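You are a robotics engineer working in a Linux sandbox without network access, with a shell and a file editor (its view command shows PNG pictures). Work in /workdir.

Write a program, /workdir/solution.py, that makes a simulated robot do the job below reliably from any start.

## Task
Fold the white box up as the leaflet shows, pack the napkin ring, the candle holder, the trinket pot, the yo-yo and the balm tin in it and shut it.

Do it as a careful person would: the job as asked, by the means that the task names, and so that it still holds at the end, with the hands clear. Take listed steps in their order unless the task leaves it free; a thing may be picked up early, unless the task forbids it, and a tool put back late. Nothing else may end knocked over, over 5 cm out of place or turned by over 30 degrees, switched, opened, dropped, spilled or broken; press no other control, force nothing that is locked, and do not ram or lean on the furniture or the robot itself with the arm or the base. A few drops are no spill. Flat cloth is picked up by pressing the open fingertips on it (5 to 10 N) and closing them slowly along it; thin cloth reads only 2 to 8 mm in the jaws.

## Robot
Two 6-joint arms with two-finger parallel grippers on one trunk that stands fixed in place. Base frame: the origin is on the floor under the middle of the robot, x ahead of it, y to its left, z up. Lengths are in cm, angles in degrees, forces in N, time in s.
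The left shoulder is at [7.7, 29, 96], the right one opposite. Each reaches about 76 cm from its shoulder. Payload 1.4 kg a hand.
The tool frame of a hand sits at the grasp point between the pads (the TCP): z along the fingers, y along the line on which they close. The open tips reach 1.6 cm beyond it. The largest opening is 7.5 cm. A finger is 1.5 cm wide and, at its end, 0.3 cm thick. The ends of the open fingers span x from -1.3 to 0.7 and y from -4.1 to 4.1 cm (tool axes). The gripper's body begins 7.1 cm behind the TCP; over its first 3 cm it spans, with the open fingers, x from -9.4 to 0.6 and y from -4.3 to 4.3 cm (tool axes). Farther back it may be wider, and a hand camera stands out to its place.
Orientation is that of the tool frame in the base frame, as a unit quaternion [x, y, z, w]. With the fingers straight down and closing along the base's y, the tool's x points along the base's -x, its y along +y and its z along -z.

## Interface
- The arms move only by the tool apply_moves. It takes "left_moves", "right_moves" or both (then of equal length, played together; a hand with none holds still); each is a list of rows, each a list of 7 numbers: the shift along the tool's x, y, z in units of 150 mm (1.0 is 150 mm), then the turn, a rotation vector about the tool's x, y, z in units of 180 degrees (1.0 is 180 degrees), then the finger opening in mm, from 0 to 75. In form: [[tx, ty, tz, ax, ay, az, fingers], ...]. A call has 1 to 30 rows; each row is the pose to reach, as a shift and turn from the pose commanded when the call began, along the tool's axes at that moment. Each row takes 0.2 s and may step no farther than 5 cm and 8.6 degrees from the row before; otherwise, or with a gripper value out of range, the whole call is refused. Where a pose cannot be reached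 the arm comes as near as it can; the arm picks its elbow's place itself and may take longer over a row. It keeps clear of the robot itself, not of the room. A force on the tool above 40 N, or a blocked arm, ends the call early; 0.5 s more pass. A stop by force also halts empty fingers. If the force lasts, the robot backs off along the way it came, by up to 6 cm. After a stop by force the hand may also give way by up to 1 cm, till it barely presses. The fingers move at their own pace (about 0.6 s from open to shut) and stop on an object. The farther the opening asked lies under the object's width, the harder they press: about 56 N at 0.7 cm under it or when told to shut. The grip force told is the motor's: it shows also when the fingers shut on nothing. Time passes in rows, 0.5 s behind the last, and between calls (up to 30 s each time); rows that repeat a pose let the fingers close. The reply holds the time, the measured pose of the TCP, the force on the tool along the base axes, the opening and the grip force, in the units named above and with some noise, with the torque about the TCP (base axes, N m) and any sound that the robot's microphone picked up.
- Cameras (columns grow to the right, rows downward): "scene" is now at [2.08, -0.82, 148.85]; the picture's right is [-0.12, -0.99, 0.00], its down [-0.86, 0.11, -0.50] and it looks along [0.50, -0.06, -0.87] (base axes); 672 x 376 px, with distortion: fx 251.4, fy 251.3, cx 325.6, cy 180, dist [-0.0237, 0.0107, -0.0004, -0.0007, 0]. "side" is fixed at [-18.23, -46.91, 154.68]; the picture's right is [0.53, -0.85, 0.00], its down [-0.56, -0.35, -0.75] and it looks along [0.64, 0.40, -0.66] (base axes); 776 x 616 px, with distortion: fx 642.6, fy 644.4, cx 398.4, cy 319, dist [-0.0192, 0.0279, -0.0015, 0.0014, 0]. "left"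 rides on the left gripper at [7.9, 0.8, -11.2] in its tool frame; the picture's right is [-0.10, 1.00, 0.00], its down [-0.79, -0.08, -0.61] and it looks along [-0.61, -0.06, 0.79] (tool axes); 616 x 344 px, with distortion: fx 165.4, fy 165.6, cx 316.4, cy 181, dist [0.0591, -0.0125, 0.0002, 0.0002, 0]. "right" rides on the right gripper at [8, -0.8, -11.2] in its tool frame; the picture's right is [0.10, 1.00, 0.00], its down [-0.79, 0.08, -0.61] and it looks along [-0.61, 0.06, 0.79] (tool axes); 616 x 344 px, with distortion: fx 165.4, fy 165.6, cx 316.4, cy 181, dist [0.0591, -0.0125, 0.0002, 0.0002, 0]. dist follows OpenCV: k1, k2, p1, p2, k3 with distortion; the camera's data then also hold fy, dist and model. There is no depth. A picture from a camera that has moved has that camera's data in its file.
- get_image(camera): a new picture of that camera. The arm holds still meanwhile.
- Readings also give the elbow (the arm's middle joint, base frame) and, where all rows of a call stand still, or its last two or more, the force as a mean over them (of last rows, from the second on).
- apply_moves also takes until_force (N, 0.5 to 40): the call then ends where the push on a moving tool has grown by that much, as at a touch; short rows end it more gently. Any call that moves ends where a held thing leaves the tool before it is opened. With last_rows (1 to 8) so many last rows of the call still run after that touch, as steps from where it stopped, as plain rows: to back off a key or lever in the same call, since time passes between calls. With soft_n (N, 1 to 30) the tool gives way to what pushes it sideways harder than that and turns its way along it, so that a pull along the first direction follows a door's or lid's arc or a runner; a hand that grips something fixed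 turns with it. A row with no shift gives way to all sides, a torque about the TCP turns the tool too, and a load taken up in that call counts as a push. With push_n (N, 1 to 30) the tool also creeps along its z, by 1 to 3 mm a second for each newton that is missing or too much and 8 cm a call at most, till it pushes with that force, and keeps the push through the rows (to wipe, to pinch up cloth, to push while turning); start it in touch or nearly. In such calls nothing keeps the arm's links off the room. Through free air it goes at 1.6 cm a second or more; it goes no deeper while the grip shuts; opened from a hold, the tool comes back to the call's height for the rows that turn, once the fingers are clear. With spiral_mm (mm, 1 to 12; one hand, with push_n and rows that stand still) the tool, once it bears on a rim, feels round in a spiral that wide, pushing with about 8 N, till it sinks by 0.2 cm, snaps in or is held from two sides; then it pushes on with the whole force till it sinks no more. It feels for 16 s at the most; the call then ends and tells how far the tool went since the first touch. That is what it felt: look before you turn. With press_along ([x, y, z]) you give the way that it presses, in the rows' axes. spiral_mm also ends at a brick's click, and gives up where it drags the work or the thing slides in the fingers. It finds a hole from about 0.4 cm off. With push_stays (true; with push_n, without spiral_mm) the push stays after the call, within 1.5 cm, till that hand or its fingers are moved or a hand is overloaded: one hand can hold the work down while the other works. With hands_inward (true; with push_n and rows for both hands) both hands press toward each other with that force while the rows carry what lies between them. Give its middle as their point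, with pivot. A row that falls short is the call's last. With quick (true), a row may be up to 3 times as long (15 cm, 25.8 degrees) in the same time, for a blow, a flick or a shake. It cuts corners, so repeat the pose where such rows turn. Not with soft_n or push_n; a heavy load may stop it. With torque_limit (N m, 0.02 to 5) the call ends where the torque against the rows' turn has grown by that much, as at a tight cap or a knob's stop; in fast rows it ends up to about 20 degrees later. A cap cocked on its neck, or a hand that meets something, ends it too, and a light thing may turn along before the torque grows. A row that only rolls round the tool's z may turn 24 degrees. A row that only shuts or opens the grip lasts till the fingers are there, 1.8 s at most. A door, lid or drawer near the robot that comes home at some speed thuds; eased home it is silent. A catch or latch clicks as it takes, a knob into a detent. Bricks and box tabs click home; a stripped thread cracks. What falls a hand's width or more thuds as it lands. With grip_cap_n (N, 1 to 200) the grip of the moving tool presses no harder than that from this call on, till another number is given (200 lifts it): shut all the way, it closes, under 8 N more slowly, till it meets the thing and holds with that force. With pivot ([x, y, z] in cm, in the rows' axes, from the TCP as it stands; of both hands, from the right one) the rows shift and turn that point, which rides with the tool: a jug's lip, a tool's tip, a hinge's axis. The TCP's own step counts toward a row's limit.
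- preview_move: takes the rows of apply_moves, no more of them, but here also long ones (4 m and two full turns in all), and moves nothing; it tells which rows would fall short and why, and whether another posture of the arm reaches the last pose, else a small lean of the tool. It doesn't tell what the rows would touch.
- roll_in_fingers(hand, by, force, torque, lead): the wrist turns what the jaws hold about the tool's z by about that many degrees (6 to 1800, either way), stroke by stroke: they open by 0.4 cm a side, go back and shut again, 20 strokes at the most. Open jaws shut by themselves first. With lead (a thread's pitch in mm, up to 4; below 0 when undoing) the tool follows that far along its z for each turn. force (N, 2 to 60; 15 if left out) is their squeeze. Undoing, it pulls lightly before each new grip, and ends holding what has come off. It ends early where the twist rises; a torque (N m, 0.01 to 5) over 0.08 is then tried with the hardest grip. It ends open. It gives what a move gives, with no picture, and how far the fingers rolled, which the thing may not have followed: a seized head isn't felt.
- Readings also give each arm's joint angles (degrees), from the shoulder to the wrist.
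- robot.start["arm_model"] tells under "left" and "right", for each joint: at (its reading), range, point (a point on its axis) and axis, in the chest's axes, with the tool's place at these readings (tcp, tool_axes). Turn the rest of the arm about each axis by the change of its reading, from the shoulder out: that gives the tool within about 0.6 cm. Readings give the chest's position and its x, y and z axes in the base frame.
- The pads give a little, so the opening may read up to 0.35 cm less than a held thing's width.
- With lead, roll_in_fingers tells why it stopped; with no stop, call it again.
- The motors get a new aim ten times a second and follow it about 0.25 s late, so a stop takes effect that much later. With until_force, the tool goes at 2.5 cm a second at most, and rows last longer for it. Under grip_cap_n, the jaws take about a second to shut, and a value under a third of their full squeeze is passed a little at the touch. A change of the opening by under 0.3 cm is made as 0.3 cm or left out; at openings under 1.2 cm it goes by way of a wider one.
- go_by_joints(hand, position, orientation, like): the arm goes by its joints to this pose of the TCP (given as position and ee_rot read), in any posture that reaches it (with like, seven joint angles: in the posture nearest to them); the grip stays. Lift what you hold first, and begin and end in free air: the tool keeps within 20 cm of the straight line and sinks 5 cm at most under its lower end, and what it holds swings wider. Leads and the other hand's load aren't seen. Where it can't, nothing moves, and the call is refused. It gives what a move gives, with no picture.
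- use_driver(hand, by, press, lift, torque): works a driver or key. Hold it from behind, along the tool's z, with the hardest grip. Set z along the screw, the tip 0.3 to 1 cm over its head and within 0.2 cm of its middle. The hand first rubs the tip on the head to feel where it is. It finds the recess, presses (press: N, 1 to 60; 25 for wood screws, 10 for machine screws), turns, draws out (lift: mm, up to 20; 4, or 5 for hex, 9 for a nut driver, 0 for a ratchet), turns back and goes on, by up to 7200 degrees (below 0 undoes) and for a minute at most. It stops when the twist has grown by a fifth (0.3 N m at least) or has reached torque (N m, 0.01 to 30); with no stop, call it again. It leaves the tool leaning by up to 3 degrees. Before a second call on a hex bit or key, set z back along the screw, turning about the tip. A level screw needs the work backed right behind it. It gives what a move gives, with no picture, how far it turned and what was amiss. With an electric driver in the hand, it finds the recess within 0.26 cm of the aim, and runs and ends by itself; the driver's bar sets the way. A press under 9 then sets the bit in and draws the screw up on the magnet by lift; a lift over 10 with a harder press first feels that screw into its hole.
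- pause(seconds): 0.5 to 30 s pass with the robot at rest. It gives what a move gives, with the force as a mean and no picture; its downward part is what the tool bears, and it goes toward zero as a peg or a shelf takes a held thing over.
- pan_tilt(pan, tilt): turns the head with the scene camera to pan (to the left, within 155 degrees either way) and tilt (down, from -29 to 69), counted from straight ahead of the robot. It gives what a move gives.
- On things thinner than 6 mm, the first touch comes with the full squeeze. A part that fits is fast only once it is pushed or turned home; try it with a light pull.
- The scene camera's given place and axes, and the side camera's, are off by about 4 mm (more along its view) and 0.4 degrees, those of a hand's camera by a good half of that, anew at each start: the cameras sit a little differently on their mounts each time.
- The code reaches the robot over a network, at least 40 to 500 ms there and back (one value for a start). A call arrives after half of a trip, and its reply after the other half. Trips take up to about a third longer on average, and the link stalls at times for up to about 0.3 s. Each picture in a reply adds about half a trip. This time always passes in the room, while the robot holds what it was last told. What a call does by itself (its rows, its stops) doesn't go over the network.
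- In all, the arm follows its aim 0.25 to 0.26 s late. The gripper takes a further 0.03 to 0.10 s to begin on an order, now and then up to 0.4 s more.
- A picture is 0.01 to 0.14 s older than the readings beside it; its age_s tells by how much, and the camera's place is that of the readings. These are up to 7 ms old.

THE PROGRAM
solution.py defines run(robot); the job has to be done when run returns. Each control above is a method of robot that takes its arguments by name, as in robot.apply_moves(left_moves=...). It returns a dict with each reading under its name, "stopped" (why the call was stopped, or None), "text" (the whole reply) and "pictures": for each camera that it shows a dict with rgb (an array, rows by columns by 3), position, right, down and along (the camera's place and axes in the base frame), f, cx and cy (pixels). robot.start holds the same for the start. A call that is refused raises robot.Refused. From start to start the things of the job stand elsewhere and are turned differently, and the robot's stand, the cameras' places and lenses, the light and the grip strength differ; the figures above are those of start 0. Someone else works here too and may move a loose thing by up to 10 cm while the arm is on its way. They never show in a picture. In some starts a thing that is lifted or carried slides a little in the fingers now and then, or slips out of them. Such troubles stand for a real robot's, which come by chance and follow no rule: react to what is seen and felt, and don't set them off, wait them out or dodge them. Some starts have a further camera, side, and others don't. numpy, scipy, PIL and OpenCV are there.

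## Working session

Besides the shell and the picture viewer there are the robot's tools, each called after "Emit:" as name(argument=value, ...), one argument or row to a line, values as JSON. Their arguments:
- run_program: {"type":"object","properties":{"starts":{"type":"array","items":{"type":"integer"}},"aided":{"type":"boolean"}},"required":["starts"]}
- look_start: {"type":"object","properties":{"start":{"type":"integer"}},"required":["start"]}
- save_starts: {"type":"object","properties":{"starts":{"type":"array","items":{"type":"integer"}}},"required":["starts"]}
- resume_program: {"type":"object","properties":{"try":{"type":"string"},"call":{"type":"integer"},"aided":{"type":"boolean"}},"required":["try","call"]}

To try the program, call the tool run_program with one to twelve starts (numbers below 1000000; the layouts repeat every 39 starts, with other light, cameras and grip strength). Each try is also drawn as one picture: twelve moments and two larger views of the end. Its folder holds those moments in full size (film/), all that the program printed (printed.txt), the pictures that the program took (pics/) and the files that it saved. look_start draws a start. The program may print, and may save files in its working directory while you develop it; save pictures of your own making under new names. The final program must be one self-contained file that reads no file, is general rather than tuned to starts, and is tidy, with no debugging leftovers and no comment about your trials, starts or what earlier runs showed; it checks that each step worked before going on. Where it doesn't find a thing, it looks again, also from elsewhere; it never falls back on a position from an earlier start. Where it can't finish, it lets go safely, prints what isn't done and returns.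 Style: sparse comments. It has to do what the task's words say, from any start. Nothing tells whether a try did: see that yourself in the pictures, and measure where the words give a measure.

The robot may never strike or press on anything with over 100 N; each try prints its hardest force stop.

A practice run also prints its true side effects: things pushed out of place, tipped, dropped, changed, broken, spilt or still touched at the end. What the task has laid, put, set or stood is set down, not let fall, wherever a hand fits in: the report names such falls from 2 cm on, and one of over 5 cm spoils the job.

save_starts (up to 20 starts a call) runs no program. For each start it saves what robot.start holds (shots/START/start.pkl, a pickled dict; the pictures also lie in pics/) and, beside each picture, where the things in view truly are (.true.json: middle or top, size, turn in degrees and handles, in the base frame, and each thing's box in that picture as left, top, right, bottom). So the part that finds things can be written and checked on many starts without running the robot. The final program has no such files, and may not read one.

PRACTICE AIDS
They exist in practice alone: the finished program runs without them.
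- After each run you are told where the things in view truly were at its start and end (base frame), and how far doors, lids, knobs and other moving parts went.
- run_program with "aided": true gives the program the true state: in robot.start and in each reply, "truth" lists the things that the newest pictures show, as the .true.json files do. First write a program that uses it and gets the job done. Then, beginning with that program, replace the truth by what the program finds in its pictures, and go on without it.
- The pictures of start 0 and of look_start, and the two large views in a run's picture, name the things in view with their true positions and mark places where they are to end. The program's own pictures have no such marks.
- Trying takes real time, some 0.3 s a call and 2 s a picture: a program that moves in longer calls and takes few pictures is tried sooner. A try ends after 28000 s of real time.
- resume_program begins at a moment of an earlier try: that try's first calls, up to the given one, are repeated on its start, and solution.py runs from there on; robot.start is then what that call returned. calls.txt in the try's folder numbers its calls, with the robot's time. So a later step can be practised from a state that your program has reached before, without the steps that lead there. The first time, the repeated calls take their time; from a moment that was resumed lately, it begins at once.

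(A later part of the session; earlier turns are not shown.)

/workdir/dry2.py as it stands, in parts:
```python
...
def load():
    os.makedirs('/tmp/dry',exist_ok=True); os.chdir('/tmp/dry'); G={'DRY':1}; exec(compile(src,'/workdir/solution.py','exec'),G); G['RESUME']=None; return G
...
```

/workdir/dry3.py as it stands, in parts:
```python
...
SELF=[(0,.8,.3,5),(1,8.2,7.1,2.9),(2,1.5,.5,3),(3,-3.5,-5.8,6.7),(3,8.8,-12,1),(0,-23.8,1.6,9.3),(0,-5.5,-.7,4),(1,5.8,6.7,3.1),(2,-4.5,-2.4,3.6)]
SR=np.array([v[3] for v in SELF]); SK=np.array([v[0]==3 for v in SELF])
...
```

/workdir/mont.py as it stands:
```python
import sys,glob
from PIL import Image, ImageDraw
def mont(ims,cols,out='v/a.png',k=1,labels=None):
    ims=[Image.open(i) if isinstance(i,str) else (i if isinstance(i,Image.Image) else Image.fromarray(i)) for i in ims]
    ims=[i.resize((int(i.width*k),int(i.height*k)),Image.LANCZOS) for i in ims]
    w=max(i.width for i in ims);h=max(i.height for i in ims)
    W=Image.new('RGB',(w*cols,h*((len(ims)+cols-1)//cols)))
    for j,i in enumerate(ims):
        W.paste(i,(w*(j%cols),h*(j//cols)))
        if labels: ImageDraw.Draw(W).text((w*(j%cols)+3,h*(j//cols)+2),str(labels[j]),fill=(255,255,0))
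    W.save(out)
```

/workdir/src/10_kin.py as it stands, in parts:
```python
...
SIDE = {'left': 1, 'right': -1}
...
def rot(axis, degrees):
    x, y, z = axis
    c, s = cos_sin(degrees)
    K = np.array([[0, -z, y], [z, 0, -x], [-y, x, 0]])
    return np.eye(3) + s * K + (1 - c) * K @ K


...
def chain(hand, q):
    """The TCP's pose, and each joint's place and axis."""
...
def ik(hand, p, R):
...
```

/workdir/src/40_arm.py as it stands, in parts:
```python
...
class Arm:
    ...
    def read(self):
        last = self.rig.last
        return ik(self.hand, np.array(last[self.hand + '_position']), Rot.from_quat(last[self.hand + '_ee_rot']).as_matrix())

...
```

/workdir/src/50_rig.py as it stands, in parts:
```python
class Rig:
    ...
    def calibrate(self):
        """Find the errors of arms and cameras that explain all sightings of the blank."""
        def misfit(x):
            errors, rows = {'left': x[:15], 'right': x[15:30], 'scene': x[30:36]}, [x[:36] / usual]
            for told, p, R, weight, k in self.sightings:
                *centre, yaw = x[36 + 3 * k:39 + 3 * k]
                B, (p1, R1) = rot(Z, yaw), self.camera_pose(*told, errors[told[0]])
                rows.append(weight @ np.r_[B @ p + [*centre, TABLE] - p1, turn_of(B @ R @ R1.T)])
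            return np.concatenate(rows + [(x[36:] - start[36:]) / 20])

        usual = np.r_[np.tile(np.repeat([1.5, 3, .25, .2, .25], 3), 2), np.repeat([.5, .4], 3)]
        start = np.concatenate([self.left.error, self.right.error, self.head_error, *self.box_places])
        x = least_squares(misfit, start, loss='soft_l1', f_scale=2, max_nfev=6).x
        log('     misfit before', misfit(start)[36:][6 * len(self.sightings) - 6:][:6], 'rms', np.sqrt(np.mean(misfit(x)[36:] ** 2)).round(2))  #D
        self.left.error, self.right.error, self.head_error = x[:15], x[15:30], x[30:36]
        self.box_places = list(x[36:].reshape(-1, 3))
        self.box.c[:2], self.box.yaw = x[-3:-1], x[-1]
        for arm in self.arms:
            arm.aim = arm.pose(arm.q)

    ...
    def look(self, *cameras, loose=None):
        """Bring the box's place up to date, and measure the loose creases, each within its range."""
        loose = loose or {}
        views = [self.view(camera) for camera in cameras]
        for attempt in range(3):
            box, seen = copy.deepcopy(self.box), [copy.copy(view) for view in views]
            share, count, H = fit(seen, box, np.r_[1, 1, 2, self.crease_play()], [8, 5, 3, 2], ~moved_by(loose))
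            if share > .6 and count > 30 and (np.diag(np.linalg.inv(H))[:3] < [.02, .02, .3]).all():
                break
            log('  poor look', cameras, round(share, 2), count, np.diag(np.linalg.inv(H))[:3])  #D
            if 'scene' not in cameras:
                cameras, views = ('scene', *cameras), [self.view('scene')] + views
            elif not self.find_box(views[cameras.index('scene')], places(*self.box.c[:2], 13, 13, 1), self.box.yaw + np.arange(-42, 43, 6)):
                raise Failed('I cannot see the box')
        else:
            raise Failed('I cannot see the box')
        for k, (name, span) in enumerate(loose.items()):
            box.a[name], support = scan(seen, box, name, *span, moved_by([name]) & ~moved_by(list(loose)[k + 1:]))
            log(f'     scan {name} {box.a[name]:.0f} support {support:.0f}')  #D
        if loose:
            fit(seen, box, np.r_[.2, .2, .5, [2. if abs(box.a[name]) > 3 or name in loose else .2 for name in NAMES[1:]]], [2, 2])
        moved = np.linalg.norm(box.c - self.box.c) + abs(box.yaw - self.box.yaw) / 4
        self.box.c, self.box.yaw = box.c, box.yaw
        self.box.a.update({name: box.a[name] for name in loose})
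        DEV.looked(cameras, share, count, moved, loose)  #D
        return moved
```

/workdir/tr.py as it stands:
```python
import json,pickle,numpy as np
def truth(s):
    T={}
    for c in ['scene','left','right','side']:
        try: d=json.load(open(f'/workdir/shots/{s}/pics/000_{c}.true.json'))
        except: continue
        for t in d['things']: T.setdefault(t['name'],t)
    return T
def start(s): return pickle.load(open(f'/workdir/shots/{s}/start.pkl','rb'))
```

```bash
cd /workdir && for s in 0 5 12; do echo "=== $s"; grep -v 'File\|^    [a-zA-Z~^]' runs/053_start$s/log.txt | cut -c1-170 | grep -v 'carry' ; done
```

```text
=== 0
== survey #0 t=0 real=0
  find 1.0 [46.09 23.32 74.  ] -25.3
  sight scene 1.0 295 [0.42 0.39 0.5  0.26 0.38 0.14]
     misfit before [-0.65 -0.33 -5.29 -0.77  1.04  0.09] rms 0.1
== learn left #4 t=5 real=7
  sight left 1.0 233 [0.11 0.14 0.08 0.2  0.19 0.08]
     misfit before [-13.35   2.78   1.09   0.85   3.18 -26.11] rms 4.85
  sight left 1.0 259 [0.06 0.07 0.08 0.13 0.12 0.08]
     misfit before [ -5.32   4.43   3.32  -5.49 -12.9   -6.18] rms 4.01
== learn right #9 t=15 real=18
  sight right 0.99 259 [0.05 0.05 0.09 0.11 0.16 0.07]
     misfit before [ -6.92   8.4    9.49  -7.13 -11.02  27.37] rms 5.93
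  sight right 0.99 258 [0.05 0.03 0.06 0.12 0.12 0.07]
     misfit before [ 16.46  15.02   0.86   7.03 -27.79  23.71] rms 5.29
   #16 scene balm tin [ 64.48 -11.08  74.  ] 0.83 err [0.48 0.22] in box [ 30.65 -22.67   0.8 ] tilt 0
   #16 scene yo-yo [ 56.66 -10.66  74.  ] 0.88 err [-0.14  0.24] in box [ 23.96 -25.35   1.  ] tilt 0
   #16 scene candle holder [ 42.82 -19.08  74.  ] 0.57 err [0.42 0.02] in box [ 14.37 -38.87   0.9 ] tilt 0
   #16 scene napkin ring [34.66 -6.32 74.  ] 0.74 err [-0.04  0.08] in box [  2.03 -30.61   0.9 ] tilt 0
   #16 scene trinket pot [58.4 -1.  74. ] 0.76 err [-0.6  0.2] in box [ 21.85 -15.63   1.  ] tilt 0
== pick trinket pot right 29 32 #16 t=28 real=35
   #18 right trinket pot [58.76 -0.72 74.  ] 0.75 err [-0.24  0.48] in box [ 21.85 -15.63   1.  ] tilt 0
     gripped | r [ 21.63 -15.3    1.17] e[-0.04  0.02 -0.03] F[-0.8, -1.1, 1.8] w4.32 14.5 
== shift trinket pot to [48.5 -7. ] #21 t=41 real=47
   #25 down trinket pot [48.5 -7.  74. ] 0.00 err [-0.3  0.4] in box [ 15.23 -25.56   1.2 ] tilt 0
== drag 38.5 18.0 #30 t=56 real=61
   #32 look l 0.98/160 moved 0.70 [45.21 22.08] -24.8 err [-0.59 -0.12] 0.2
  poor look ('left',) 0.13 15 [0.03 0.05 0.4 ]
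  poor look ('scene', 'left') 0.15 44 [0.01 0.02 0.24]
  find 0.99 [41.75 19.03 74.  ] -23.4
   #38 look s l 0.74/232 moved 0.23 [41.63 19.05] -23.0 err [-0.27  0.25] 1.0
     dragged | l [-1.99  0.73  0.3 ] e[1.26 1.08 0.  ] F[5.6, 4.3, 11.4] w6.96 0.0 
  poor look ('left',) 0.21 24 [0.03 0.02 0.22]
  poor look ('scene', 'left') 0.14 42 [0.01 0.01 0.16]
  find 0.99 [39.62 16.75 74.  ] -21.6
   #41 look s l 0.73/244 moved 0.29 [39.46 16.72] -21.1 err [-0.34  0.22] 0.9
     dragged | l [-3.31  0.05  0.29] e[ 0.95  0.7  -0.01] F[-1.4, 5.4, 9.7] w7.0 0.0 
  poor look ('left',) 0.19 21 [0.05 0.02 0.26]
  poor look ('scene', 'left') 0.13 34 [0.02 0.01 0.19]
  find 0.56 [30.88 12.52 74.  ] 71.8
Traceback (most recent call last):
<run_path>.Failed: I cannot see the box

END real 96 cpu 6
=== 5
== survey #0 t=0 real=0
  find 1.0 [45.   24.42 74.  ] -15.4
  sight scene 1.0 301 [0.3  0.35 0.39 0.23 0.28 0.12]
     misfit before [-1.27 -0.44 -7.87 -0.55  0.9   1.  ] rms 0.31
== learn left #3 t=4 real=7
  sight left 1.0 241 [0.09 0.14 0.07 0.2  0.18 0.06]
     misfit before [-5.69  0.1  -7.61  4.08 12.96  2.75] rms 2.19
  sight left 0.99 257 [0.04 0.07 0.08 0.13 0.12 0.05]
     misfit before [  0.32 -11.85   1.87  -2.33   7.5    0.26] rms 0.63
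== learn right #8 t=14 real=16
  sight right 0.99 272 [0.04 0.05 0.09 0.11 0.14 0.06]
     misfit before [-23.55  -3.43  -5.71 -16.83  -5.42   6.29] rms 2.86
  sight right 1.0 258 [0.06 0.04 0.06 0.11 0.14 0.07]
     misfit before [  5.05   1.61  -3.16 -11.38  -4.64  -0.68] rms 2.29
   #16 scene balm tin [ 57.98 -10.5   74.  ] 0.84 err [-0.92  0.6 ] in box [ 22.61 -30.24   0.8 ] tilt 0
   #16 scene yo-yo [46.5   1.42 74.  ] 0.91 err [-1.3   0.52] in box [  8.63 -21.76   1.  ] tilt 0
   #16 scene candle holder [ 47.24 -11.32  74.  ] 0.63 err [-0.86  0.48] in box [ 12.42 -33.89   0.9 ] tilt 0
   #16 scene napkin ring [58.5   1.24 74.  ] 0.79 err [-1.3   0.74] in box [ 20.28 -18.84   0.9 ] tilt 0
   #16 scene trinket pot [35.08 -2.66 74.  ] 0.74 err [-1.32  0.44] in box [ -1.22 -28.75   1.  ] tilt 0
== pick trinket pot right 43 22 #16 t=28 real=33
   #18 right trinket pot [34.56 -2.86 74.  ] 0.72 err [-1.84  0.24] in box [ -1.22 -28.75   1.  ] tilt 0
     gripped | r [ -1.91 -29.41   1.17] e[-0.14 -0.16 -0.03] F[0.4, 0.7, 0.3] w4.32 13.2 
== shift trinket pot to [35.  -6.5] #21 t=41 real=43
   #25 down trinket pot [35.  -6.5 74. ] 0.00 err [-2.1  0.2] in box [  0.44 -32.02   1.1 ] tilt 0
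== pick napkin ring right 31 32 #28 t=52 real=55
   #30 right napkin ring [58.3   0.96 74.  ] 0.58 err [-1.5   0.46] in box [ 20.28 -18.84   0.9 ] tilt 0
     gripped | r [ 20.35 -19.27   1.04] e[0.23 0.02 0.04] F[-2.2, 0.2, 2.2] w4.39 9.1 
== shift napkin ring to [ 55. -19.] #33 t=62 real=63
   #37 down napkin ring [ 55. -19.  74.] 0.00 err [-1.5  0.7] in box [ 22.67 -39.17   1.3 ] tilt 1
== pick yo-yo right 38 22 #40 t=75 real=78
   #42 right yo-yo [46.14  1.3  74.  ] 0.81 err [-1.66  0.4 ] in box [  8.63 -21.76   1.  ] tilt 0
     gripped | r [  8.33 -22.1    0.94] e[ 0.03  0.08 -0.16] F[-1.0, -0.6, 3.5] w4.9 13.6 
== shift yo-yo to [ 39. -15.] #45 t=84 real=88
   #49 down yo-yo [ 39. -15.  74.] 0.00 err [-1.5  0.5] in box [  6.14 -39.54   1.1 ] tilt 0
== drag 38.5 18.5 #54 t=100 real=106
   #56 look l 0.98/163 moved 0.18 [44.15 24.95] -15.3 err [-1.35  0.75] 0.7
  poor look ('left',) 0.07 8 [0.04 0.05 0.31]
  poor look ('scene', 'left') 0.13 37 [0.01 0.01 0.21]
  find 0.99 [39.92 20.02 74.  ] -14.5
   #62 look s l 0.96/285 moved 0.14 [39.92 19.91] -14.7 err [-1.38  0.51] 0.3
     dragged | l [-1.    0.9   0.28] e[ 0.53  0.69 -0.02] F[5.3, 3.5, 9.8] w6.97 0.1 
  poor look ('left',) 0.15 16 [0.03 0.03 0.31]
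  poor look ('scene', 'left') 0.13 38 [0.01 0.01 0.18]
  find 0.99 [39.12 18.58 74.  ] -13.6
   #65 look s l 0.98/331 moved 0.16 [39.11 18.45] -13.7 err [-1.39  0.45] 0.3
     dragged | l [-1.84  0.47  0.32] e[0.3  0.72 0.02] F[4.3, 4.2, 9.4] w6.97 0.1 
  poor look ('left',) 0.2 20 [0.03 0.02 0.26]
  poor look ('scene', 'left') 0.12 34 [0.01 0.01 0.17]
  find 0.99 [39.05 18.41 74.  ] -13.4
   #68 look s l 0.99/307 moved 0.15 [39.02 18.28] -13.5 err [-1.48  0.48] 0.5
     dragged | l [-2.57  0.07  0.3 ] e[ 0.01  0.72 -0.  ] F[2.5, 3.4, 10.6] w6.97 0.1 
  poor look ('left',) 0.17 17 [0.04 0.02 0.43]
  poor look ('scene', 'left') 0.1 26 [0.02 0.01 0.28]
  find 0.51 [31.67 13.93 74.  ] 75.3
Traceback (most recent call last):
<run_path>.Failed: I cannot see the box

END real 140 cpu 7
=== 12
== survey #0 t=0 real=0
  find 1.0 [34.34 34.33 74.  ] 32.8
  sight scene 1.0 214 [0.42 0.72 0.62 0.49 0.31 0.26]
     misfit before [-0.1  -0.81 -5.52  0.07  1.11 -0.63] rms 0.15
== learn left #4 t=5 real=6
  sight left 0.99 162 [0.17 0.21 0.04 0.3  0.31 0.08]
     misfit before [-5.61 -7.43 -4.76 -8.15  3.71 20.95] rms 3.36
  sight left 0.99 116 [0.15 0.24 0.16 0.43 0.28 0.18]
     misfit before [-7.28 -3.17  1.76 -4.48  7.34  3.57] rms 1.17
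== learn right #9 t=15 real=17
  sight right 0.99 176 [0.09 0.05 0.18 0.15 0.21 0.13]
     misfit before [-15.01   1.97   7.32   0.62   1.07   9.83] rms 1.2
  sight right 0.96 237 [0.11 0.08 0.13 0.15 0.19 0.14]
     misfit before [11.27 -0.87  3.17  5.28 -6.02 -0.03] rms 1.0
   #16 scene balm tin [56.32 -1.   74.  ] 0.78 err [0.12 0.2 ] in box [ -0.22 -41.47   0.8 ] tilt 0
   #16 scene yo-yo [36.   -9.92 74.  ] 0.94 err [-0.3   0.18] in box [-21.76 -38.1    1.  ] tilt 0
   #16 scene candle holder [45.92  2.16 74.  ] 0.65 err [0.02 0.26] in box [ -7.17 -33.26   0.9 ] tilt 0
   #16 scene napkin ring [ 45.58 -10.    74.  ] 0.75 err [-0.42  0.2 ] in box [-13.68 -43.46   0.9 ] tilt 0
   #16 scene trinket pot [22.58  8.24 74.  ] 0.73 err [-0.32  0.34] in box [-23.19 -15.7    1.  ] tilt 0
== pick balm tin right 30 22 #16 t=27 real=32
   #18 right balm tin [55.88 -0.56 74.  ] 0.89 err [-0.32  0.64] in box [ -0.22 -41.47   0.8 ] tilt 0
     gripped | r [  0.13 -41.17   0.79] e[ 0.01 -0.03 -0.11] F[6.2, 3.1, 5.2] w4.66 14.3 
== shift balm tin to [54.  -6.5] #21 t=40 real=42
   #25 down balm tin [54.  -6.5 74. ] 0.00 err [-0.4  0.5] in box [ -4.89 -45.35   1.2 ] tilt 0
== pick candle holder right 39 22 #28 t=52 real=55
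   #30 right candle holder [46.04  2.6  74.  ] 0.75 err [0.14 0.7 ] in box [ -7.17 -33.26   0.9 ] tilt 0
     gripped | r [ -6.58 -33.13   0.93] e[-0.09  0.06 -0.17] F[1.3, 0.2, 2.1] w5.33 9.6 
== shift candle holder to [ 53.5 -15.5] #33 t=60 real=62
   #37 down candle holder [ 53.5 -15.5  74. ] 0.00 err [0.2 0.9] in box [-10.93 -52.64   1.4 ] tilt 0
== pick trinket pot right 157 47 #40 t=72 real=77
   #42 right trinket pot [22.78  7.32 74.  ] 0.71 err [-0.12 -0.58] in box [-23.19 -15.7    1.  ] tilt 0
     gripped | r [-23.47 -16.76   1.12] e[ 0.12 -0.02 -0.08] F[0.4, 0.8, 2.2] w4.33 13.0 
== shift trinket pot to [28.5 -7. ] #45 t=84 real=88
   #49 down trinket pot [28.5 -7.  74. ] 0.00 err [0.3 0.1] in box [-26.92 -31.17   1.6 ] tilt 1
== drag 38.5 18.5 #54 t=102 real=107
   #56 look l 0.99/148 moved 0.18 [33.66 33.94] 32.4 err [-0.14  0.24] -0.6
  poor look ('left',) 0.0 0 [1.   0.97 4.  ]
  poor look ('scene', 'left') 0.02 5 [0.03 0.4  2.7 ]
  find 0.99 [35.24 27.49 74.  ] 27.8
   #62 look s l 0.99/223 moved 0.16 [35.26 27.32] 27.8 err [-0.14  0.32] -0.2
     dragged | l [-0.47 -7.06  0.12] e[-0.15  0.49 -0.18] F[-3.8, 3.7, 3.8] w6.99 0.0 
  poor look ('left',) 0.05 4 [0.04 0.11 0.54]
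  poor look ('scene', 'left') 0.09 21 [0.05 0.02 0.7 ]
  find 0.99 [34.76 22.09 74.  ] 22.8
   #65 look s l 0.89/194 moved 0.20 [34.75 21.89] 22.8 err [-0.15  0.19] -0.2
     dragged | l [ -1.04 -10.86   0.18] e[ 0.02  0.55 -0.12] F[2.1, 2.6, 5.8] w6.98 0.1 
  poor look ('left',) 0.14 12 [0.1  0.17 0.64]
  poor look ('scene', 'left') 0.07 16 [0.05 0.05 0.26]
  find 0.4 [41.94 16.01 74.  ] -70.0
Traceback (most recent call last):
<run_path>.Failed: I cannot see the box

END real 140 cpu 7
```

```bash
cd /workdir && cat e23.py | head -80; ONLY=front,seat LIMIT=5 python dry3.py 28
```

```text
def sides(b):
    L,R=b.L,b.R; bx=b.box
    drag(b,L,(38.5,18))
    pry(b,L,'inner'); L.go(bx.at(0,0,9),down(-90))
    pry(b,L,'sideR'); pry(b,L,'sideL'); L.go(bx.at(-11,8,8),bx.B@lean(-85,30))
    hold(b,R,bx.at(4,-2),bx.B@lean(78,40),via=[(bx.at(3,-20,12),bx.B@lean(78,40))])
    sweep(b,L,'sideL',0,lambda t:bx.B@rot(Y,-np.interp(t,[30,60,110],[3,6,18]))@lean(-90,30))
    L.go(bx.at(-6,10,10)); L.go(bx.at(11,8,9),bx.B@lean(-90,30)); unhold(b,R)
    hold(b,R,bx.at(-3,-2),bx.B@lean(80,38))
    sweep(b,L,'sideR',0,lambda t:bx.B@rot(Y,np.interp(t,[30,80],[3,18]))@lean(-90,30))
def ears(b):
    L,R=b.L,b.R; bx=b.box
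    b.step('to ears'); L.go(bx.at(5,4,11)); L.go(bx.at(0,12,11),bx.B@lean(-75,44)); unhold(b,R)
    hold(b,R,bx.at(0,-5.5),bx.B@lean(85,35))
    ear(b,L,'bearL',lambda a:bx.B@lean(np.interp(a,[60,150],[-71,-82]),44)); ear(b,L,'bearR',lambda a:bx.B@lean(np.interp(a,[60,150],[-75,-88]),44))
    b.step('swap'); L.go(bx.at(0,8,11),bx.B@lean(-85,25)); unhold(b,R,(bx.at(0,-16,10),bx.B@lean(90,44)))
    hold(b,L,bx.at(0,3.7),bx.B@lean(-88,31))
    ear(b,R,'fearL',lambda a:bx.B@lean(90,44)); ear(b,R,'fearR',lambda a:bx.B@lean(np.interp(a,[60,150],[72,86]),44))
def run(robot):
    b=Bot(robot,CAL[28]); sides(b); ears(b); L,R=b.L,b.R; bx=b.box
    R.go(bx.at(0,-16,9),bx.B@lean(45,35)); front(b,R,L)
    b.pic('side'); b.save()
  front                  plat 1.0(r) table 1.8(r) box 1.3(r side L) thing 1.3(r trinket pot) hands 2.2()
  seat                   lim 4.4(r4) plat 1.2(r) table 4.7(r) box 0.8(l back ear R) hands 0.6() self 1.0()
28 dry ok, t= 854 shifts 1 drags 3
```

```bash
cd /workdir && grep -n "^def " prim.py && sed -n '/^def front/,/^def [a-eg-z]/p' prim.py; grep -l "click" runs/*/log.txt; tail -42 runs/041_start28/log.txt | head -5; grep -A28 "== front" runs/038*/log.txt | cut -c1-200
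```

```text
2:def lean(az,tilt,spin=0.):
5:def drag(b,L,goal,yaw=0,at=(0,0),R0=None,g=70):
32:def pry(b,A,n,flip=None,d=.15,P=26,cap=12):
44:def hold(b,A,p,R,g=0,P=25,via=()):
47:def unhold(b,A,*way):
49:def sweep(b,A,n,along,Rof,M=.7,r=4.1,end=165,most=30):
75:def ear(b,A,n,H,r=4.4,gap=1.6,lead=.7):
89:def front(b,A,B,x=-2.3):
def front(b,A,B,x=-2.3):
    b.step('front','front','rim','inner','fearL','fearR'); bx=b.box; A.at=TIP; A.trim*=0
    def tip(al,be,r):
        R,t=bx.frames(front=al,rim=be*.5,inner=be*.5)['inner']; return t+R@[x,-13.69-r,-.2]
    def H(t): return bx.B@rot(X,t)@lean(0,40)
    def pose(al,be,r,t,w): return tip(al,be,r)-H(t)[:,1]*(w/2+.25*np.clip((110-be)/40,0,1)),H(t),w*10
    def say(t): b.sync(say=False); log(t,*[f'{n} {bx.a[n]}' for n in('front','rim','inner','sideL','sideR','fearL','fearR')],'w',b.last[A.h+'_width'],b.last[A.h+'_finger_force'],b.last[A.h+'_wrist_force'],bx.B.T@(A.pose()[0]-bx.c),b.last[B.h+'_wrist_force'])
    p=bx.at(x,-20.3,.6); A.path([(p+Z*7,H(30)),(p+Z*.7,H(30))],g=0,hold=2,grip_cap_n=200); A.correct(.6)
    A.path([(p,H(30)),(bx.at(x,-18.2,.7),H(30))],step=.7); a=np.array([0,20.,4.2,30,0])
    for e in ((20,35,3.8,30,0),(50,45,3.4,32,2),(80,50,3.2,35,5),(90,85,3.4,35,6.2),(90,110,3.6,25,5.2),(90,135,3.6,12,3.7)):
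        A.path([pose(*v) for v in np.linspace(a,e,6)[1:]],hold=2,grip_cap_n=12); a=np.array(e); say(e)
    A.path([(bx.at(x,-6.6,2.8),H(5),37),(bx.at(x,-7.1,2.7),H(2),0),(bx.at(x,-7.6,2.6),H(0),0)],step=.2,hold=6); say('shut'); bx.a.update(front=90,rim=69,inner=111)
    A.go(bx.at(x,-7.4,2.5),g=14,hold=5,grip_cap_n=200); say('14')
    b.step('seat','front','rim','inner','fearL','fearR'); G=bx.B@lean(-90,4); B.go(F=[0,0,0],hold=1)
    B.path([(bx.at(1,3.7,8),B.aim[1]),(bx.at(5.6,2,9),G),(bx.at(5.6,-7.35,7),G)],hold=2); B.correct()
    B.go(bx.at(5.6,-7.35,5.6),step=.3); say('on')
    B.go(F=[0,0,-26],hold=4); say('press')
    for g in (8.5,8,7.5):
        B.go(F=[0,0,-3],hold=2); A.go(bx.at(x,-7.5,1.5),g=14,hold=3); say('low')
        A.go(bx.at(x,-7.7,1.4),g=g,hold=5); say(f'g{g}')
        B.go(F=[0,0,-26],hold=4); say('press')
        if 'click' in str(b.last.get('heard')): break
    B.go(F=[0,0,0],hold=1); B.path([(bx.at(5.6,-7.35,7.5),G),(bx.at(5,4,11),G)]); say('off')
    A.go(g=35,hold=4); A.go(A.aim[0]+Z*7,F=[0,0,0]); say('open'); b.pic('side')
runs/038_start28/log.txt
== up #0
== drag #3
    #11 dragged [38.4, 9.8, 74.1] 2.0 tilt 0 front=90 rim=81 inner=98 sideL=89 fearL=90 bearL=88 sideR=90 fearR=90 bearR=88
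== pack balm tin #13
grip 4.69 14.1
== front #115
  !! {} stopped in row 3 (right hand): the force on the tool passed its limit at 58 N (the readings are from after the stop); the commanded pose is now the measured one
(20, 35, 3.8, 30, 0) front 0.6 rim 12.0 inner 47.7 sideL 87.7 sideR 89.7 fearL 88.4 fearR 90.8 w 0.0 0.0 [-0.1, -5.5, -1.7] [ -2.3  -16.54   4.66] [-1.8, 1.4, 28.3]
(50, 45, 3.4, 32, 2) front 33.5 rim 14.3 inner 61.5 sideL 87.7 sideR 89.7 fearL 88.4 fearR 90.8 w 1.98 0.0 [-3.5, -5.4, 1.9] [ -1.74 -12.47   7.47] [-2.3, 1.0, 27.8]
(80, 50, 3.2, 35, 5) front 69.5 rim 11.6 inner 60.6 sideL 87.7 sideR 89.7 fearL 88.4 fearR 90.2 w 4.97 0.1 [-1.3, -1.6, 3.8] [-1.51 -8.64  7.37] [-2.3, 1.5, 27.0]
(90, 85, 3.4, 35, 6.2) front 90.5 rim 12.1 inner 66.5 sideL 87.7 sideR 89.7 fearL 90.1 fearR 90.2 w 6.18 0.5 [-2.6, -4.0, 4.0] [-1.38 -6.01  5.34] [-2.1, 1.1, 27.9]
(90, 110, 3.6, 25, 5.2) front 90.5 rim 12.0 inner 91.1 sideL 87.7 sideR 89.7 fearL 90.0 fearR 90.2 w 5.06 0.5 [-0.3, -2.4, 2.9] [-1.09 -5.9   4.25] [-3.0, 2.8, 26.8]
(90, 135, 3.6, 12, 3.7) front 87.6 rim 7.5 inner 125.6 sideL 87.6 sideR 89.7 fearL 89.4 fearR 90.2 w 3.67 0.5 [-1.4, -2.9, 3.2] [-1.12 -6.4   3.16] [-1.0, 1.4, 27.6]
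shut front 90.5 rim 14.8 inner 134.4 sideL 88.0 sideR 89.7 fearL 89.9 fearR 90.2 w 2.4 7.5 [0.4, -3.7, 0.2] [-1.15 -6.81  2.97] [-0.6, 1.7, 28.5]
hard front 90.7 rim 51.1 inner 125.4 sideL 88.9 sideR 89.7 fearL 90.0 fearR 90.0 w 0.9 39.7 [1.5, -4.7, -1.3] [-1.22 -7.44  2.97] [-2.0, 1.6, 28.3]
soft front 90.6 rim 56.4 inner 122.5 sideL 89.0 sideR 89.7 fearL 90.0 fearR 90.0 w 0.84 35.8 [0.1, -5.1, 2.5] [-1.25 -7.5   2.87] [-1.9, 2.2, 27.5]
== seat #126
on front 90.6 rim 57.5 inner 121.7 sideL 89.0 sideR 90.1 fearL 90.0 fearR 90.0 w 0.81 35.0 [-1.0, -4.0, 2.8] [-1.21 -7.58  2.88] [-0.5, -0.5, 3.0]
 275.2  left aim [ 6.55 -6.71  5.6 ] err [-0.08  0.15 -0.04] dq [ 0.03  0.17 -0.15  0.35  0.4   0.33] F [-0.5, -0.5, 3.0] w 0.0 38.8
8 front 90.6 rim 57.9 inner 121.4 sideL 89.0 sideR 90.1 fearL 90.0 fearR 90.0 w 0.81 35.5 [0.2, -3.5, 3.2] [-1.21 -7.57  2.88] [0.6, -1.4, 12.0]
 277.0  left aim [ 6.55 -6.71  5.6 ] err [-0.15  0.14 -0.17] dq [0.08 0.18 0.19 0.01 0.4  0.38] F [0.6, -1.4, 12.0] w 0.0 38.1
16 front 90.5 rim 58.2 inner 121.1 sideL 89.0 sideR 90.1 fearL 90.0 fearR 90.0 w 0.84 35.6 [0.3, -2.3, 2.6] [-1.19 -7.56  2.87] [-0.1, -2.1, 18.4]
 278.8  left aim [ 6.55 -6.71  5.6 ] err [-0.18  0.2  -0.29] dq [-0.02  0.21  0.42 -0.22  0.29  0.45] F [-0.1, -2.1, 18.4] w 0.0 38.0
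24 front 90.5 rim 58.6 inner 120.8 sideL 89.0 sideR 90.1 fearL 90.0 fearR 90.0 w 0.84 35.5 [-0.4, -3.0, 1.6] [-1.19 -7.56  2.87] [-1.3, -1.5, 24.0]
 280.6  left aim [ 6.55 -6.71  5.6 ] err [-0.3   0.23 -0.44] dq [-0.03  0.56  0.17  0.17  0.18  0.42] F [-1.3, -1.5, 24.0] w 0.0 38.5
g14 front 90.5 rim 70.1 inner 103.0 sideL 89.0 sideR 90.1 fearL 90.0 fearR 90.0 w 1.43 0.1 [-1.6, -1.5, 1.0] [-1.4  -7.33  2.74] [-1.4, -1.4, 24.1]
  !! {} stopped in row 7 (right hand): the held thing left the tool; the commanded pose is now the measured one
g10 front 90.3 rim 69.6 inner 110.5 sideL 88.9 sideR 90.0 fearL 89.8 fearR 89.8 w 0.86 51.9 [3.3, 2.4, -1.8] [-1.29 -7.59  2.74] [0.1, -3.0, 23.7]
g13 front 90.4 rim 69.0 inner 109.3 sideL 88.8 sideR 89.8 fearL 90.0 fearR 89.9 w 1.34 0.0 [2.4, 3.2, -1.6] [-1.48 -7.39  2.7 ] [-0.7, -1.5, 22.4]
  !! {} stopped in row 4 (right hand): the held thing left the tool; the commanded pose is now the measured one
g9 front 90.0 rim 69.3 inner 110.7 sideL 88.7 sideR 89.7 fearL 89.6 fearR 89.6 w 0.86 50.1 [5.2, 6.3, -2.4] [-1.63 -7.56  2.57] [-0.5, -3.0, 23.6]
  !! {'heard': 'click, click'} None
g12 front 90.5 rim 82.6 inner 97.8 sideL 88.9 sideR 89.7 fearL 90.0 fearR 90.1 w 1.25 0.2 [2.1, 3.1, -1.8] [-1.71 -7.52  2.55] [-0.2, -2.1, 20.9]
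g8 front 90.5 rim 82.7 inner 97.8 sideL 89.0 sideR 89.7 fearL 90.0 fearR 90.0 w 0.97 3.6 [2.2, 1.8, -0.4] [-1.71 -7.53  2.55] [-1.0, -2.6, 23.0]
```

View /workdir/runs/053_start28/film.png

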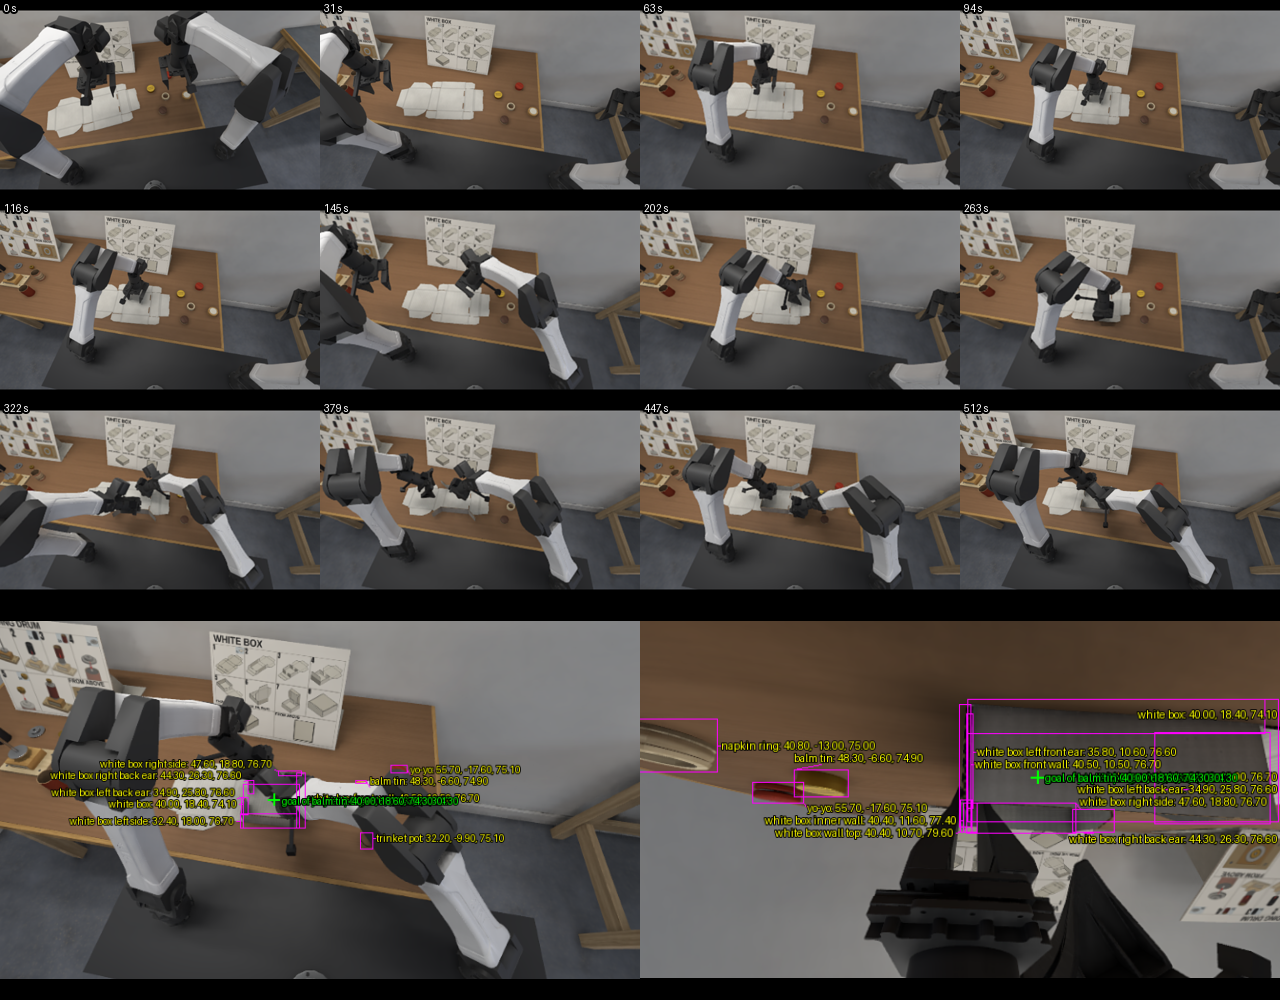

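```bash
cd /workdir && cat > x2.py <<'E'
exec(open('vs.py').read())
from dry3 import SELF,SR
tape=pickle.load(open('runs/053_start28/tape.pkl','rb'))
def spheres(h,q):
    p,R,J,_=chain(h,q); sg=SIDE[h]; A=rot(Z,-sg*q[0])@rot(Y,q[1]+q[2]-90); W=A@rot(Y,q[3]); V=W@rot(Z,sg*(q[4]-90))
    F=[(A,J[3]),(W,J[3]),(V,J[4]),(R,p)]; return np.array([F[k][1]+F[k][0]@[x,0,z] for k,x,z,r in SELF])
for n in range(len(tape)-5,len(tape)):
    nm,kw,r=tape[n]; q={h:ik(h,np.array(r[h+'_position']),Rot.from_quat(r[h+'_ee_rot']).as_matrix()) for h in SIDE}
    S={h:spheres(h,q[h]) for h in q}; D=np.linalg.norm(S['left'][:,None]-S['right'][None],axis=2)-SR[:,None]-SR[None]
    print(n,nm,[ (k,len(v)) for k,v in kw.items() if k.endswith('moves')],r['left_position'],r['right_position'],q['left'],q['right'],D.min().round(1),np.unravel_index(D.argmin(),D.shape),[k for k in r if 'reach' in k])
print(np.array(tape[-1][1]['left_moves'])[:3]); print(D); print(S)
E
python x2.py; sed -n 1,40p col.py | cut -c1-220
```

```text
303 apply_moves [('right_moves', 14)] [39.64, 22.45, 75.91] [37.81, 11.42, 78.14] [  4.43  30.54 122.27  20.22  58.7  -80.5 ] [ 58.24  48.85  86.28  16.38 118.89  46.49] -1.4 (np.int64(3), np.int64(3)) []
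304 apply_moves [('right_moves', 6)] [39.63, 22.45, 75.91] [37.78, 11.25, 78.1] [  4.43  30.53 122.3   20.21  58.7  -80.5 ] [ 58.49  49.25  85.5   17.65 119.92  46.46] -1.3 (np.int64(3), np.int64(3)) []
305 apply_moves [('left_moves', 1)] [39.86, 22.35, 76.18] [37.78, 11.23, 78.1] [  4.33  30.28 122.    20.41  58.22 -80.63] [ 58.49  49.27  85.44  17.76 119.97  46.36] -1.4 (np.int64(3), np.int64(3)) []
306 apply_moves [('left_moves', 3)] [40.44, 22.35, 83.71] [37.79, 11.22, 78.09] [  4.36  19.42 116.72  35.29  58.43 -80.59] [ 58.51  49.25  85.55  17.59 120.06  46.33] -0.1 (np.int64(3), np.int64(3)) []
307 apply_moves [('left_moves', 10)] [40.66, 22.14, 84.04] [37.78, 11.21, 78.09] [  5.59  19.92 114.62  37.46  60.4  -80.11] [ 58.53  49.3   85.45  17.76 120.14  46.36] -0.3 (np.int64(3), np.int64(3)) ['left hand out of reach, approached as far as the arm can']
[[-0.04  0.09  0.02  0.    0.04 -0.    0.  ]
 [-0.09  0.18  0.04  0.01  0.07  0.    0.  ]
 [-0.13  0.28  0.05  0.01  0.11  0.01  0.  ]]
[[12.73  8.69 15.15 16.14 28.79 25.08 17.86  8.4  16.84]
 [17.29 11.04 16.98 14.5  30.29 32.77 23.48 11.79 20.91]
 [13.1   6.3  12.65 11.47 25.21 29.77 19.61  7.21 16.14]
 [ 8.46  0.76  4.69 -0.28 15.08 28.   15.76  2.83 10.03]
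 [25.4  17.76 22.5  17.82 29.71 43.78 32.46 19.52 26.71]
 [19.31 21.79 26.23 30.67 37.54 16.9  20.22 20.17 23.36]
 [14.   11.98 18.   20.52 31.   23.48 18.13 11.14 18.12]
 [16.84 11.14 17.29 15.68 31.   31.36 22.73 11.6  20.73]
 [14.46  9.29 15.78 16.31 27.99 28.55 20.16  9.5  17.75]]
{'left': array([[ 39.29,  26.74, 107.56],
       [ 46.65,  26.02, 100.78],
       [ 40.14,  25.91,  99.36],
       [ 40.3 ,  22.04,  90.8 ],
       [ 39.63,  35.77,  89.92],
       [ 22.75,  28.36, 125.75],
       [ 34.12,  27.25, 111.27],
       [ 45.92,  26.09, 103.1 ],
       [ 36.85,  29.21, 104.12]]), 'right': array([[ 29.19,   7.89,  99.88],
       [ 34.04,  15.82,  96.24],
       [ 31.75,  10.63,  92.75],
       [ 36.77,  10.94,  84.78],
       [ 23.4 ,   9.81,  81.66],
       [ 20.54,  -6.24, 118.12],
       [ 26.48,   3.47, 103.61],
       [ 33.28,  14.57,  98.18],
       [ 26.59,   7.97,  96.01]])}
# offline clearance check (dev only)
import numpy as np
from scipy.spatial import cKDTree
exec(open('/workdir/kin.py').read()); exec(open('/workdir/box.py').read())
def grid(*r,k=.7): return np.stack(np.meshgrid(*[np.linspace(a,b,max(2,int(np.ceil((b-a)/k))+1)) for a,b in r]),-1).reshape(-1,len(r))
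def shell(*r,k=1.):
    P=grid(*r,k=k); r=np.array(r); return P[(np.isclose(P,r[:,0])|np.isclose(P,r[:,1])).any(1)]
def finger():
    P=[]
    for h in np.arange(0,8.8,.5):
        t=np.interp(h,[0,2.2,7.1],[.3,.9,2.7]); P+=[[x,y,1.6-h] for x in np.arange(.7,max(-9.1,-.55-1.2*h),-.6) for y in(0,t)]
    return np.array(P)
FING=finger(); BODY=shell((-9.4,.6),(-4.3,4.3),(-10.1,-7.1))
def tube(a,b,r):
    a,b=np.array(a,float),np.array(b,float); d=unit(b-a); u=unit(np.cross(d,[.3,.5,.8])); v=np.cross(d,u)
    return np.array([a+d*t+r*(u*np.cos(f)+v*np.sin(f)) for t in np.arange(0,np.linalg.norm(b-a)+.5,1.5) for f in np.arange(0,6.28,.52)])
MOTOR=tube((-4.4,0,-10),(-4.4,0,-20),3.3)
SELF=[(0,.8,.3,5),(1,8.2,7.1,2.9),(2,1.5,.5,3),(3,-3.5,-5.8,6.7),(3,8.8,-12,1),(0,-23.8,1.6,9.3),(0,-5.5,-.7,4),(1,5.8,6.7,3.1),(2,-4.5,-2.4,3.6)]; SPH={}
SR=np.array([v[3] for v in SELF]); SK=np.array([v[0]==3 for v in SELF])
def hand(h,p,R,w,q):
    s=SIDE[h]; cam=np.r_[shell((-1.5,1.5),(-1.5,1.5),(-1.5,1.5))+[8.4,.8*s,-12],tube((0,0,-14),(8,.8*s,-12.5),.6)]
    F=FING+[0,w/2,0]; P=fk(h,q,True)[2]
    parts={'fing':np.r_[F,F*[1,-1,1]],'body':np.r_[BODY,MOTOR],'cam':cam}
    parts={k:v@R.T+p for k,v in parts.items()}; off=p-fk(h,q)[0]
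    A=rot(Z,-s*q[0])@rot(Y,q[1]+q[2]-90); W=A@rot(Y,q[3]); V=W@rot(Z,s*(q[4]-90))
    parts['arm']=np.r_[tube(P[2],P[3],3.3),tube(P[1],P[2],3.5),tube(P[3],P[3]+W[:,2]*9,3)]+off
    F=[(A,P[2]+off),(W,P[2]+off),(V,P[3]+off),(R,p)]; SPH[h]=np.array([F[k][1]+F[k][0]@[x,0,z] for k,x,z,r in SELF])
    return parts
def inside(poly,pts):
    poly=np.array(poly); r=np.zeros(len(pts),bool)
    for a,b in zip(poly,np.roll(poly,-1,0)):
        if a[1]!=b[1]: r^=((a[1]>pts[:,1])!=(b[1]>pts[:,1]))&(pts[:,0]<a[0]+(pts[:,1]-a[1])*(b[0]-a[0])/(b[1]-a[1]))
    return r
PP={}
for n,v in PANELS.items():
    p=np.array(v[3]); g=grid(*zip(p.min(0)+.01,p.max(0)-.01),k=.5); g=g[inside(p,g)]; PP[n]=np.c_[g,0*g[:,0]]
def check(H,box,ignore,out,moving):
    def note(k,d,what): 
        if d<out.get(k,(9,))[0]: out[k]=(round(float(d),1),what)
    A={h:np.concatenate(list(H[h].values())) for h in H}
```

```bash
cd /workdir && python - <<'E'
import re
p='src/50_rig.py'; s=open(p).read()
s=s.replace("""        x = least_squares(misfit, start, loss='soft_l1', f_scale=2, max_nfev=6).x
""","""        x = least_squares(misfit, start, x_scale='jac', ftol=1e-3).x
        x = least_squares(misfit, x, x_scale='jac', ftol=1e-3, loss='soft_l1', f_scale=2).x
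""")
s=s.replace("< [.02, .02, .3]","< [.04, .04, .3]")
open(p,'w').write(s)
E
cat > rep.py <<'E'
# replay a tape offline with the present code: rep.py run [lastcall]
import sys,os,subprocess
run=sys.argv[1]; n=int(sys.argv[2]) if len(sys.argv)>2 else 10**6
src=''.join(open('/workdir/src/'+f).read() for f in sorted(os.listdir('/workdir/src')) if f[0]<'9' and f.endswith('.py'))+f"RESUME=('{run}',{n})\nDRY=1\n"+open('/workdir/src/99_dev.py').read()
os.makedirs('/tmp/rep',exist_ok=True); os.chdir('/tmp/rep')
class Dummy:
    class Refused(Exception): pass
    def __getattr__(s,n): raise SystemExit
G={}; exec(compile(src,'sol','exec'),G)
try: G['run'](Dummy())
except SystemExit: pass
E
for s in 0 5 12; do python rep.py 053_start$s 32; grep -v "DIFFERS\|sight\|carry" /tmp/rep/log.txt | cut -c1-130| head -16; done
```

```text
== survey #0 t=0 real=0
  find 1.0 [46.09 23.32 74.  ] -25.3
     misfit before [-0.65 -0.33 -5.29 -0.77  1.04  0.09] rms 0.08
== learn left #4 t=5 real=2
     misfit before [-13.44   2.74   1.09   0.85   3.18 -26.11] rms 0.09
     misfit before [ 1.23  1.15 -0.73 -0.65 -1.25 -1.22] rms 0.29
== learn right #9 t=15 real=2
     misfit before [ -8.3   10.25   9.27  -6.82 -11.16  23.77] rms 0.26
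     misfit before [-1.16 -1.07  4.47  6.45 -8.89  0.04] rms 0.46
   #16 scene balm tin [ 64.64 -10.66  74.  ] 0.82 err [0.64 0.64] in box [ 30.65 -22.67   0.8 ] tilt 0
   #16 scene yo-yo [ 56.82 -10.34  74.  ] 0.87 err [0.02 0.56] in box [ 23.96 -25.35   1.  ] tilt 0
   #16 scene candle holder [ 43.06 -18.82  74.  ] 0.56 err [0.66 0.28] in box [ 14.37 -38.87   0.9 ] tilt 0
   #16 scene napkin ring [34.84 -6.08 74.  ] 0.80 err [0.14 0.32] in box [  2.03 -30.61   0.9 ] tilt 0
   #16 scene trinket pot [58.5  -0.68 74.  ] 0.76 err [-0.5   0.52] in box [ 21.85 -15.63   1.  ] tilt 0
== pick trinket pot right 29 32 #16 t=28 real=4
   #18 right trinket pot [59.02 -0.56 74.  ] 0.74 err [0.02 0.64] in box [ 21.85 -15.63   1.  ] tilt 0
CRASH
== survey #0 t=0 real=0
  find 1.0 [45.   24.42 74.  ] -15.4
     misfit before [-1.27 -0.44 -7.87 -0.55  0.9   1.  ] rms 0.14
== learn left #3 t=4 real=2
     misfit before [-6.23 -0.28 -7.61  4.08 12.96  2.72] rms 0.14
     misfit before [ 2.12 -7.2   2.2  -0.6  -4.47  3.12] rms 0.3
== learn right #8 t=14 real=2
     misfit before [-23.67  -1.52  -5.67 -16.87  -5.39   6.67] rms 0.27
     misfit before [ 2.49 -3.54  4.06  3.24 -3.48  0.15] rms 0.43
Traceback (most recent call last):
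  File "sol", line 1521, in run
  File "sol", line 1476, in run
  File "sol", line 1421, in run
  File "sol", line 1390, in survey
  File "sol", line 690, in view
  File "sol", line 1512, in call
== survey #0 t=0 real=0
  find 1.0 [34.34 34.33 74.  ] 32.8
     misfit before [-0.1  -0.81 -5.52  0.07  1.11 -0.63] rms 0.14
== learn left #4 t=5 real=2
     misfit before [-5.91 -7.59 -4.76 -8.17  3.71 20.99] rms 0.11
     misfit before [ 0.5  -0.96  3.02  1.48  1.72 -1.45] rms 0.23
== learn right #9 t=15 real=2
     misfit before [-18.12  -3.     8.08  -0.61   1.7   13.37] rms 0.26
     misfit before [ 6.24 -2.67  2.02  1.85 -2.63 -0.39] rms 0.27
   #16 scene balm tin [56.72 -0.84 74.  ] 0.77 err [0.52 0.36] in box [ -0.22 -41.47   0.8 ] tilt 0
   #16 scene yo-yo [ 36.42 -10.08  74.  ] 0.94 err [0.12 0.02] in box [-21.76 -38.1    1.  ] tilt 0
   #16 scene candle holder [46.24  2.16 74.  ] 0.67 err [0.34 0.26] in box [ -7.17 -33.26   0.9 ] tilt 0
   #16 scene napkin ring [ 46. -10.  74.] 0.75 err [0.  0.2] in box [-13.68 -43.46   0.9 ] tilt 0
   #16 scene trinket pot [22.66  8.   74.  ] 0.74 err [-0.24  0.1 ] in box [-23.19 -15.7    1.  ] tilt 0
== pick balm tin right 30 22 #16 t=27 real=4
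   #18 right balm tin [56.04 -0.56 74.  ] 0.89 err [-0.16  0.64] in box [ -0.22 -41.47   0.8 ] tilt 0
```

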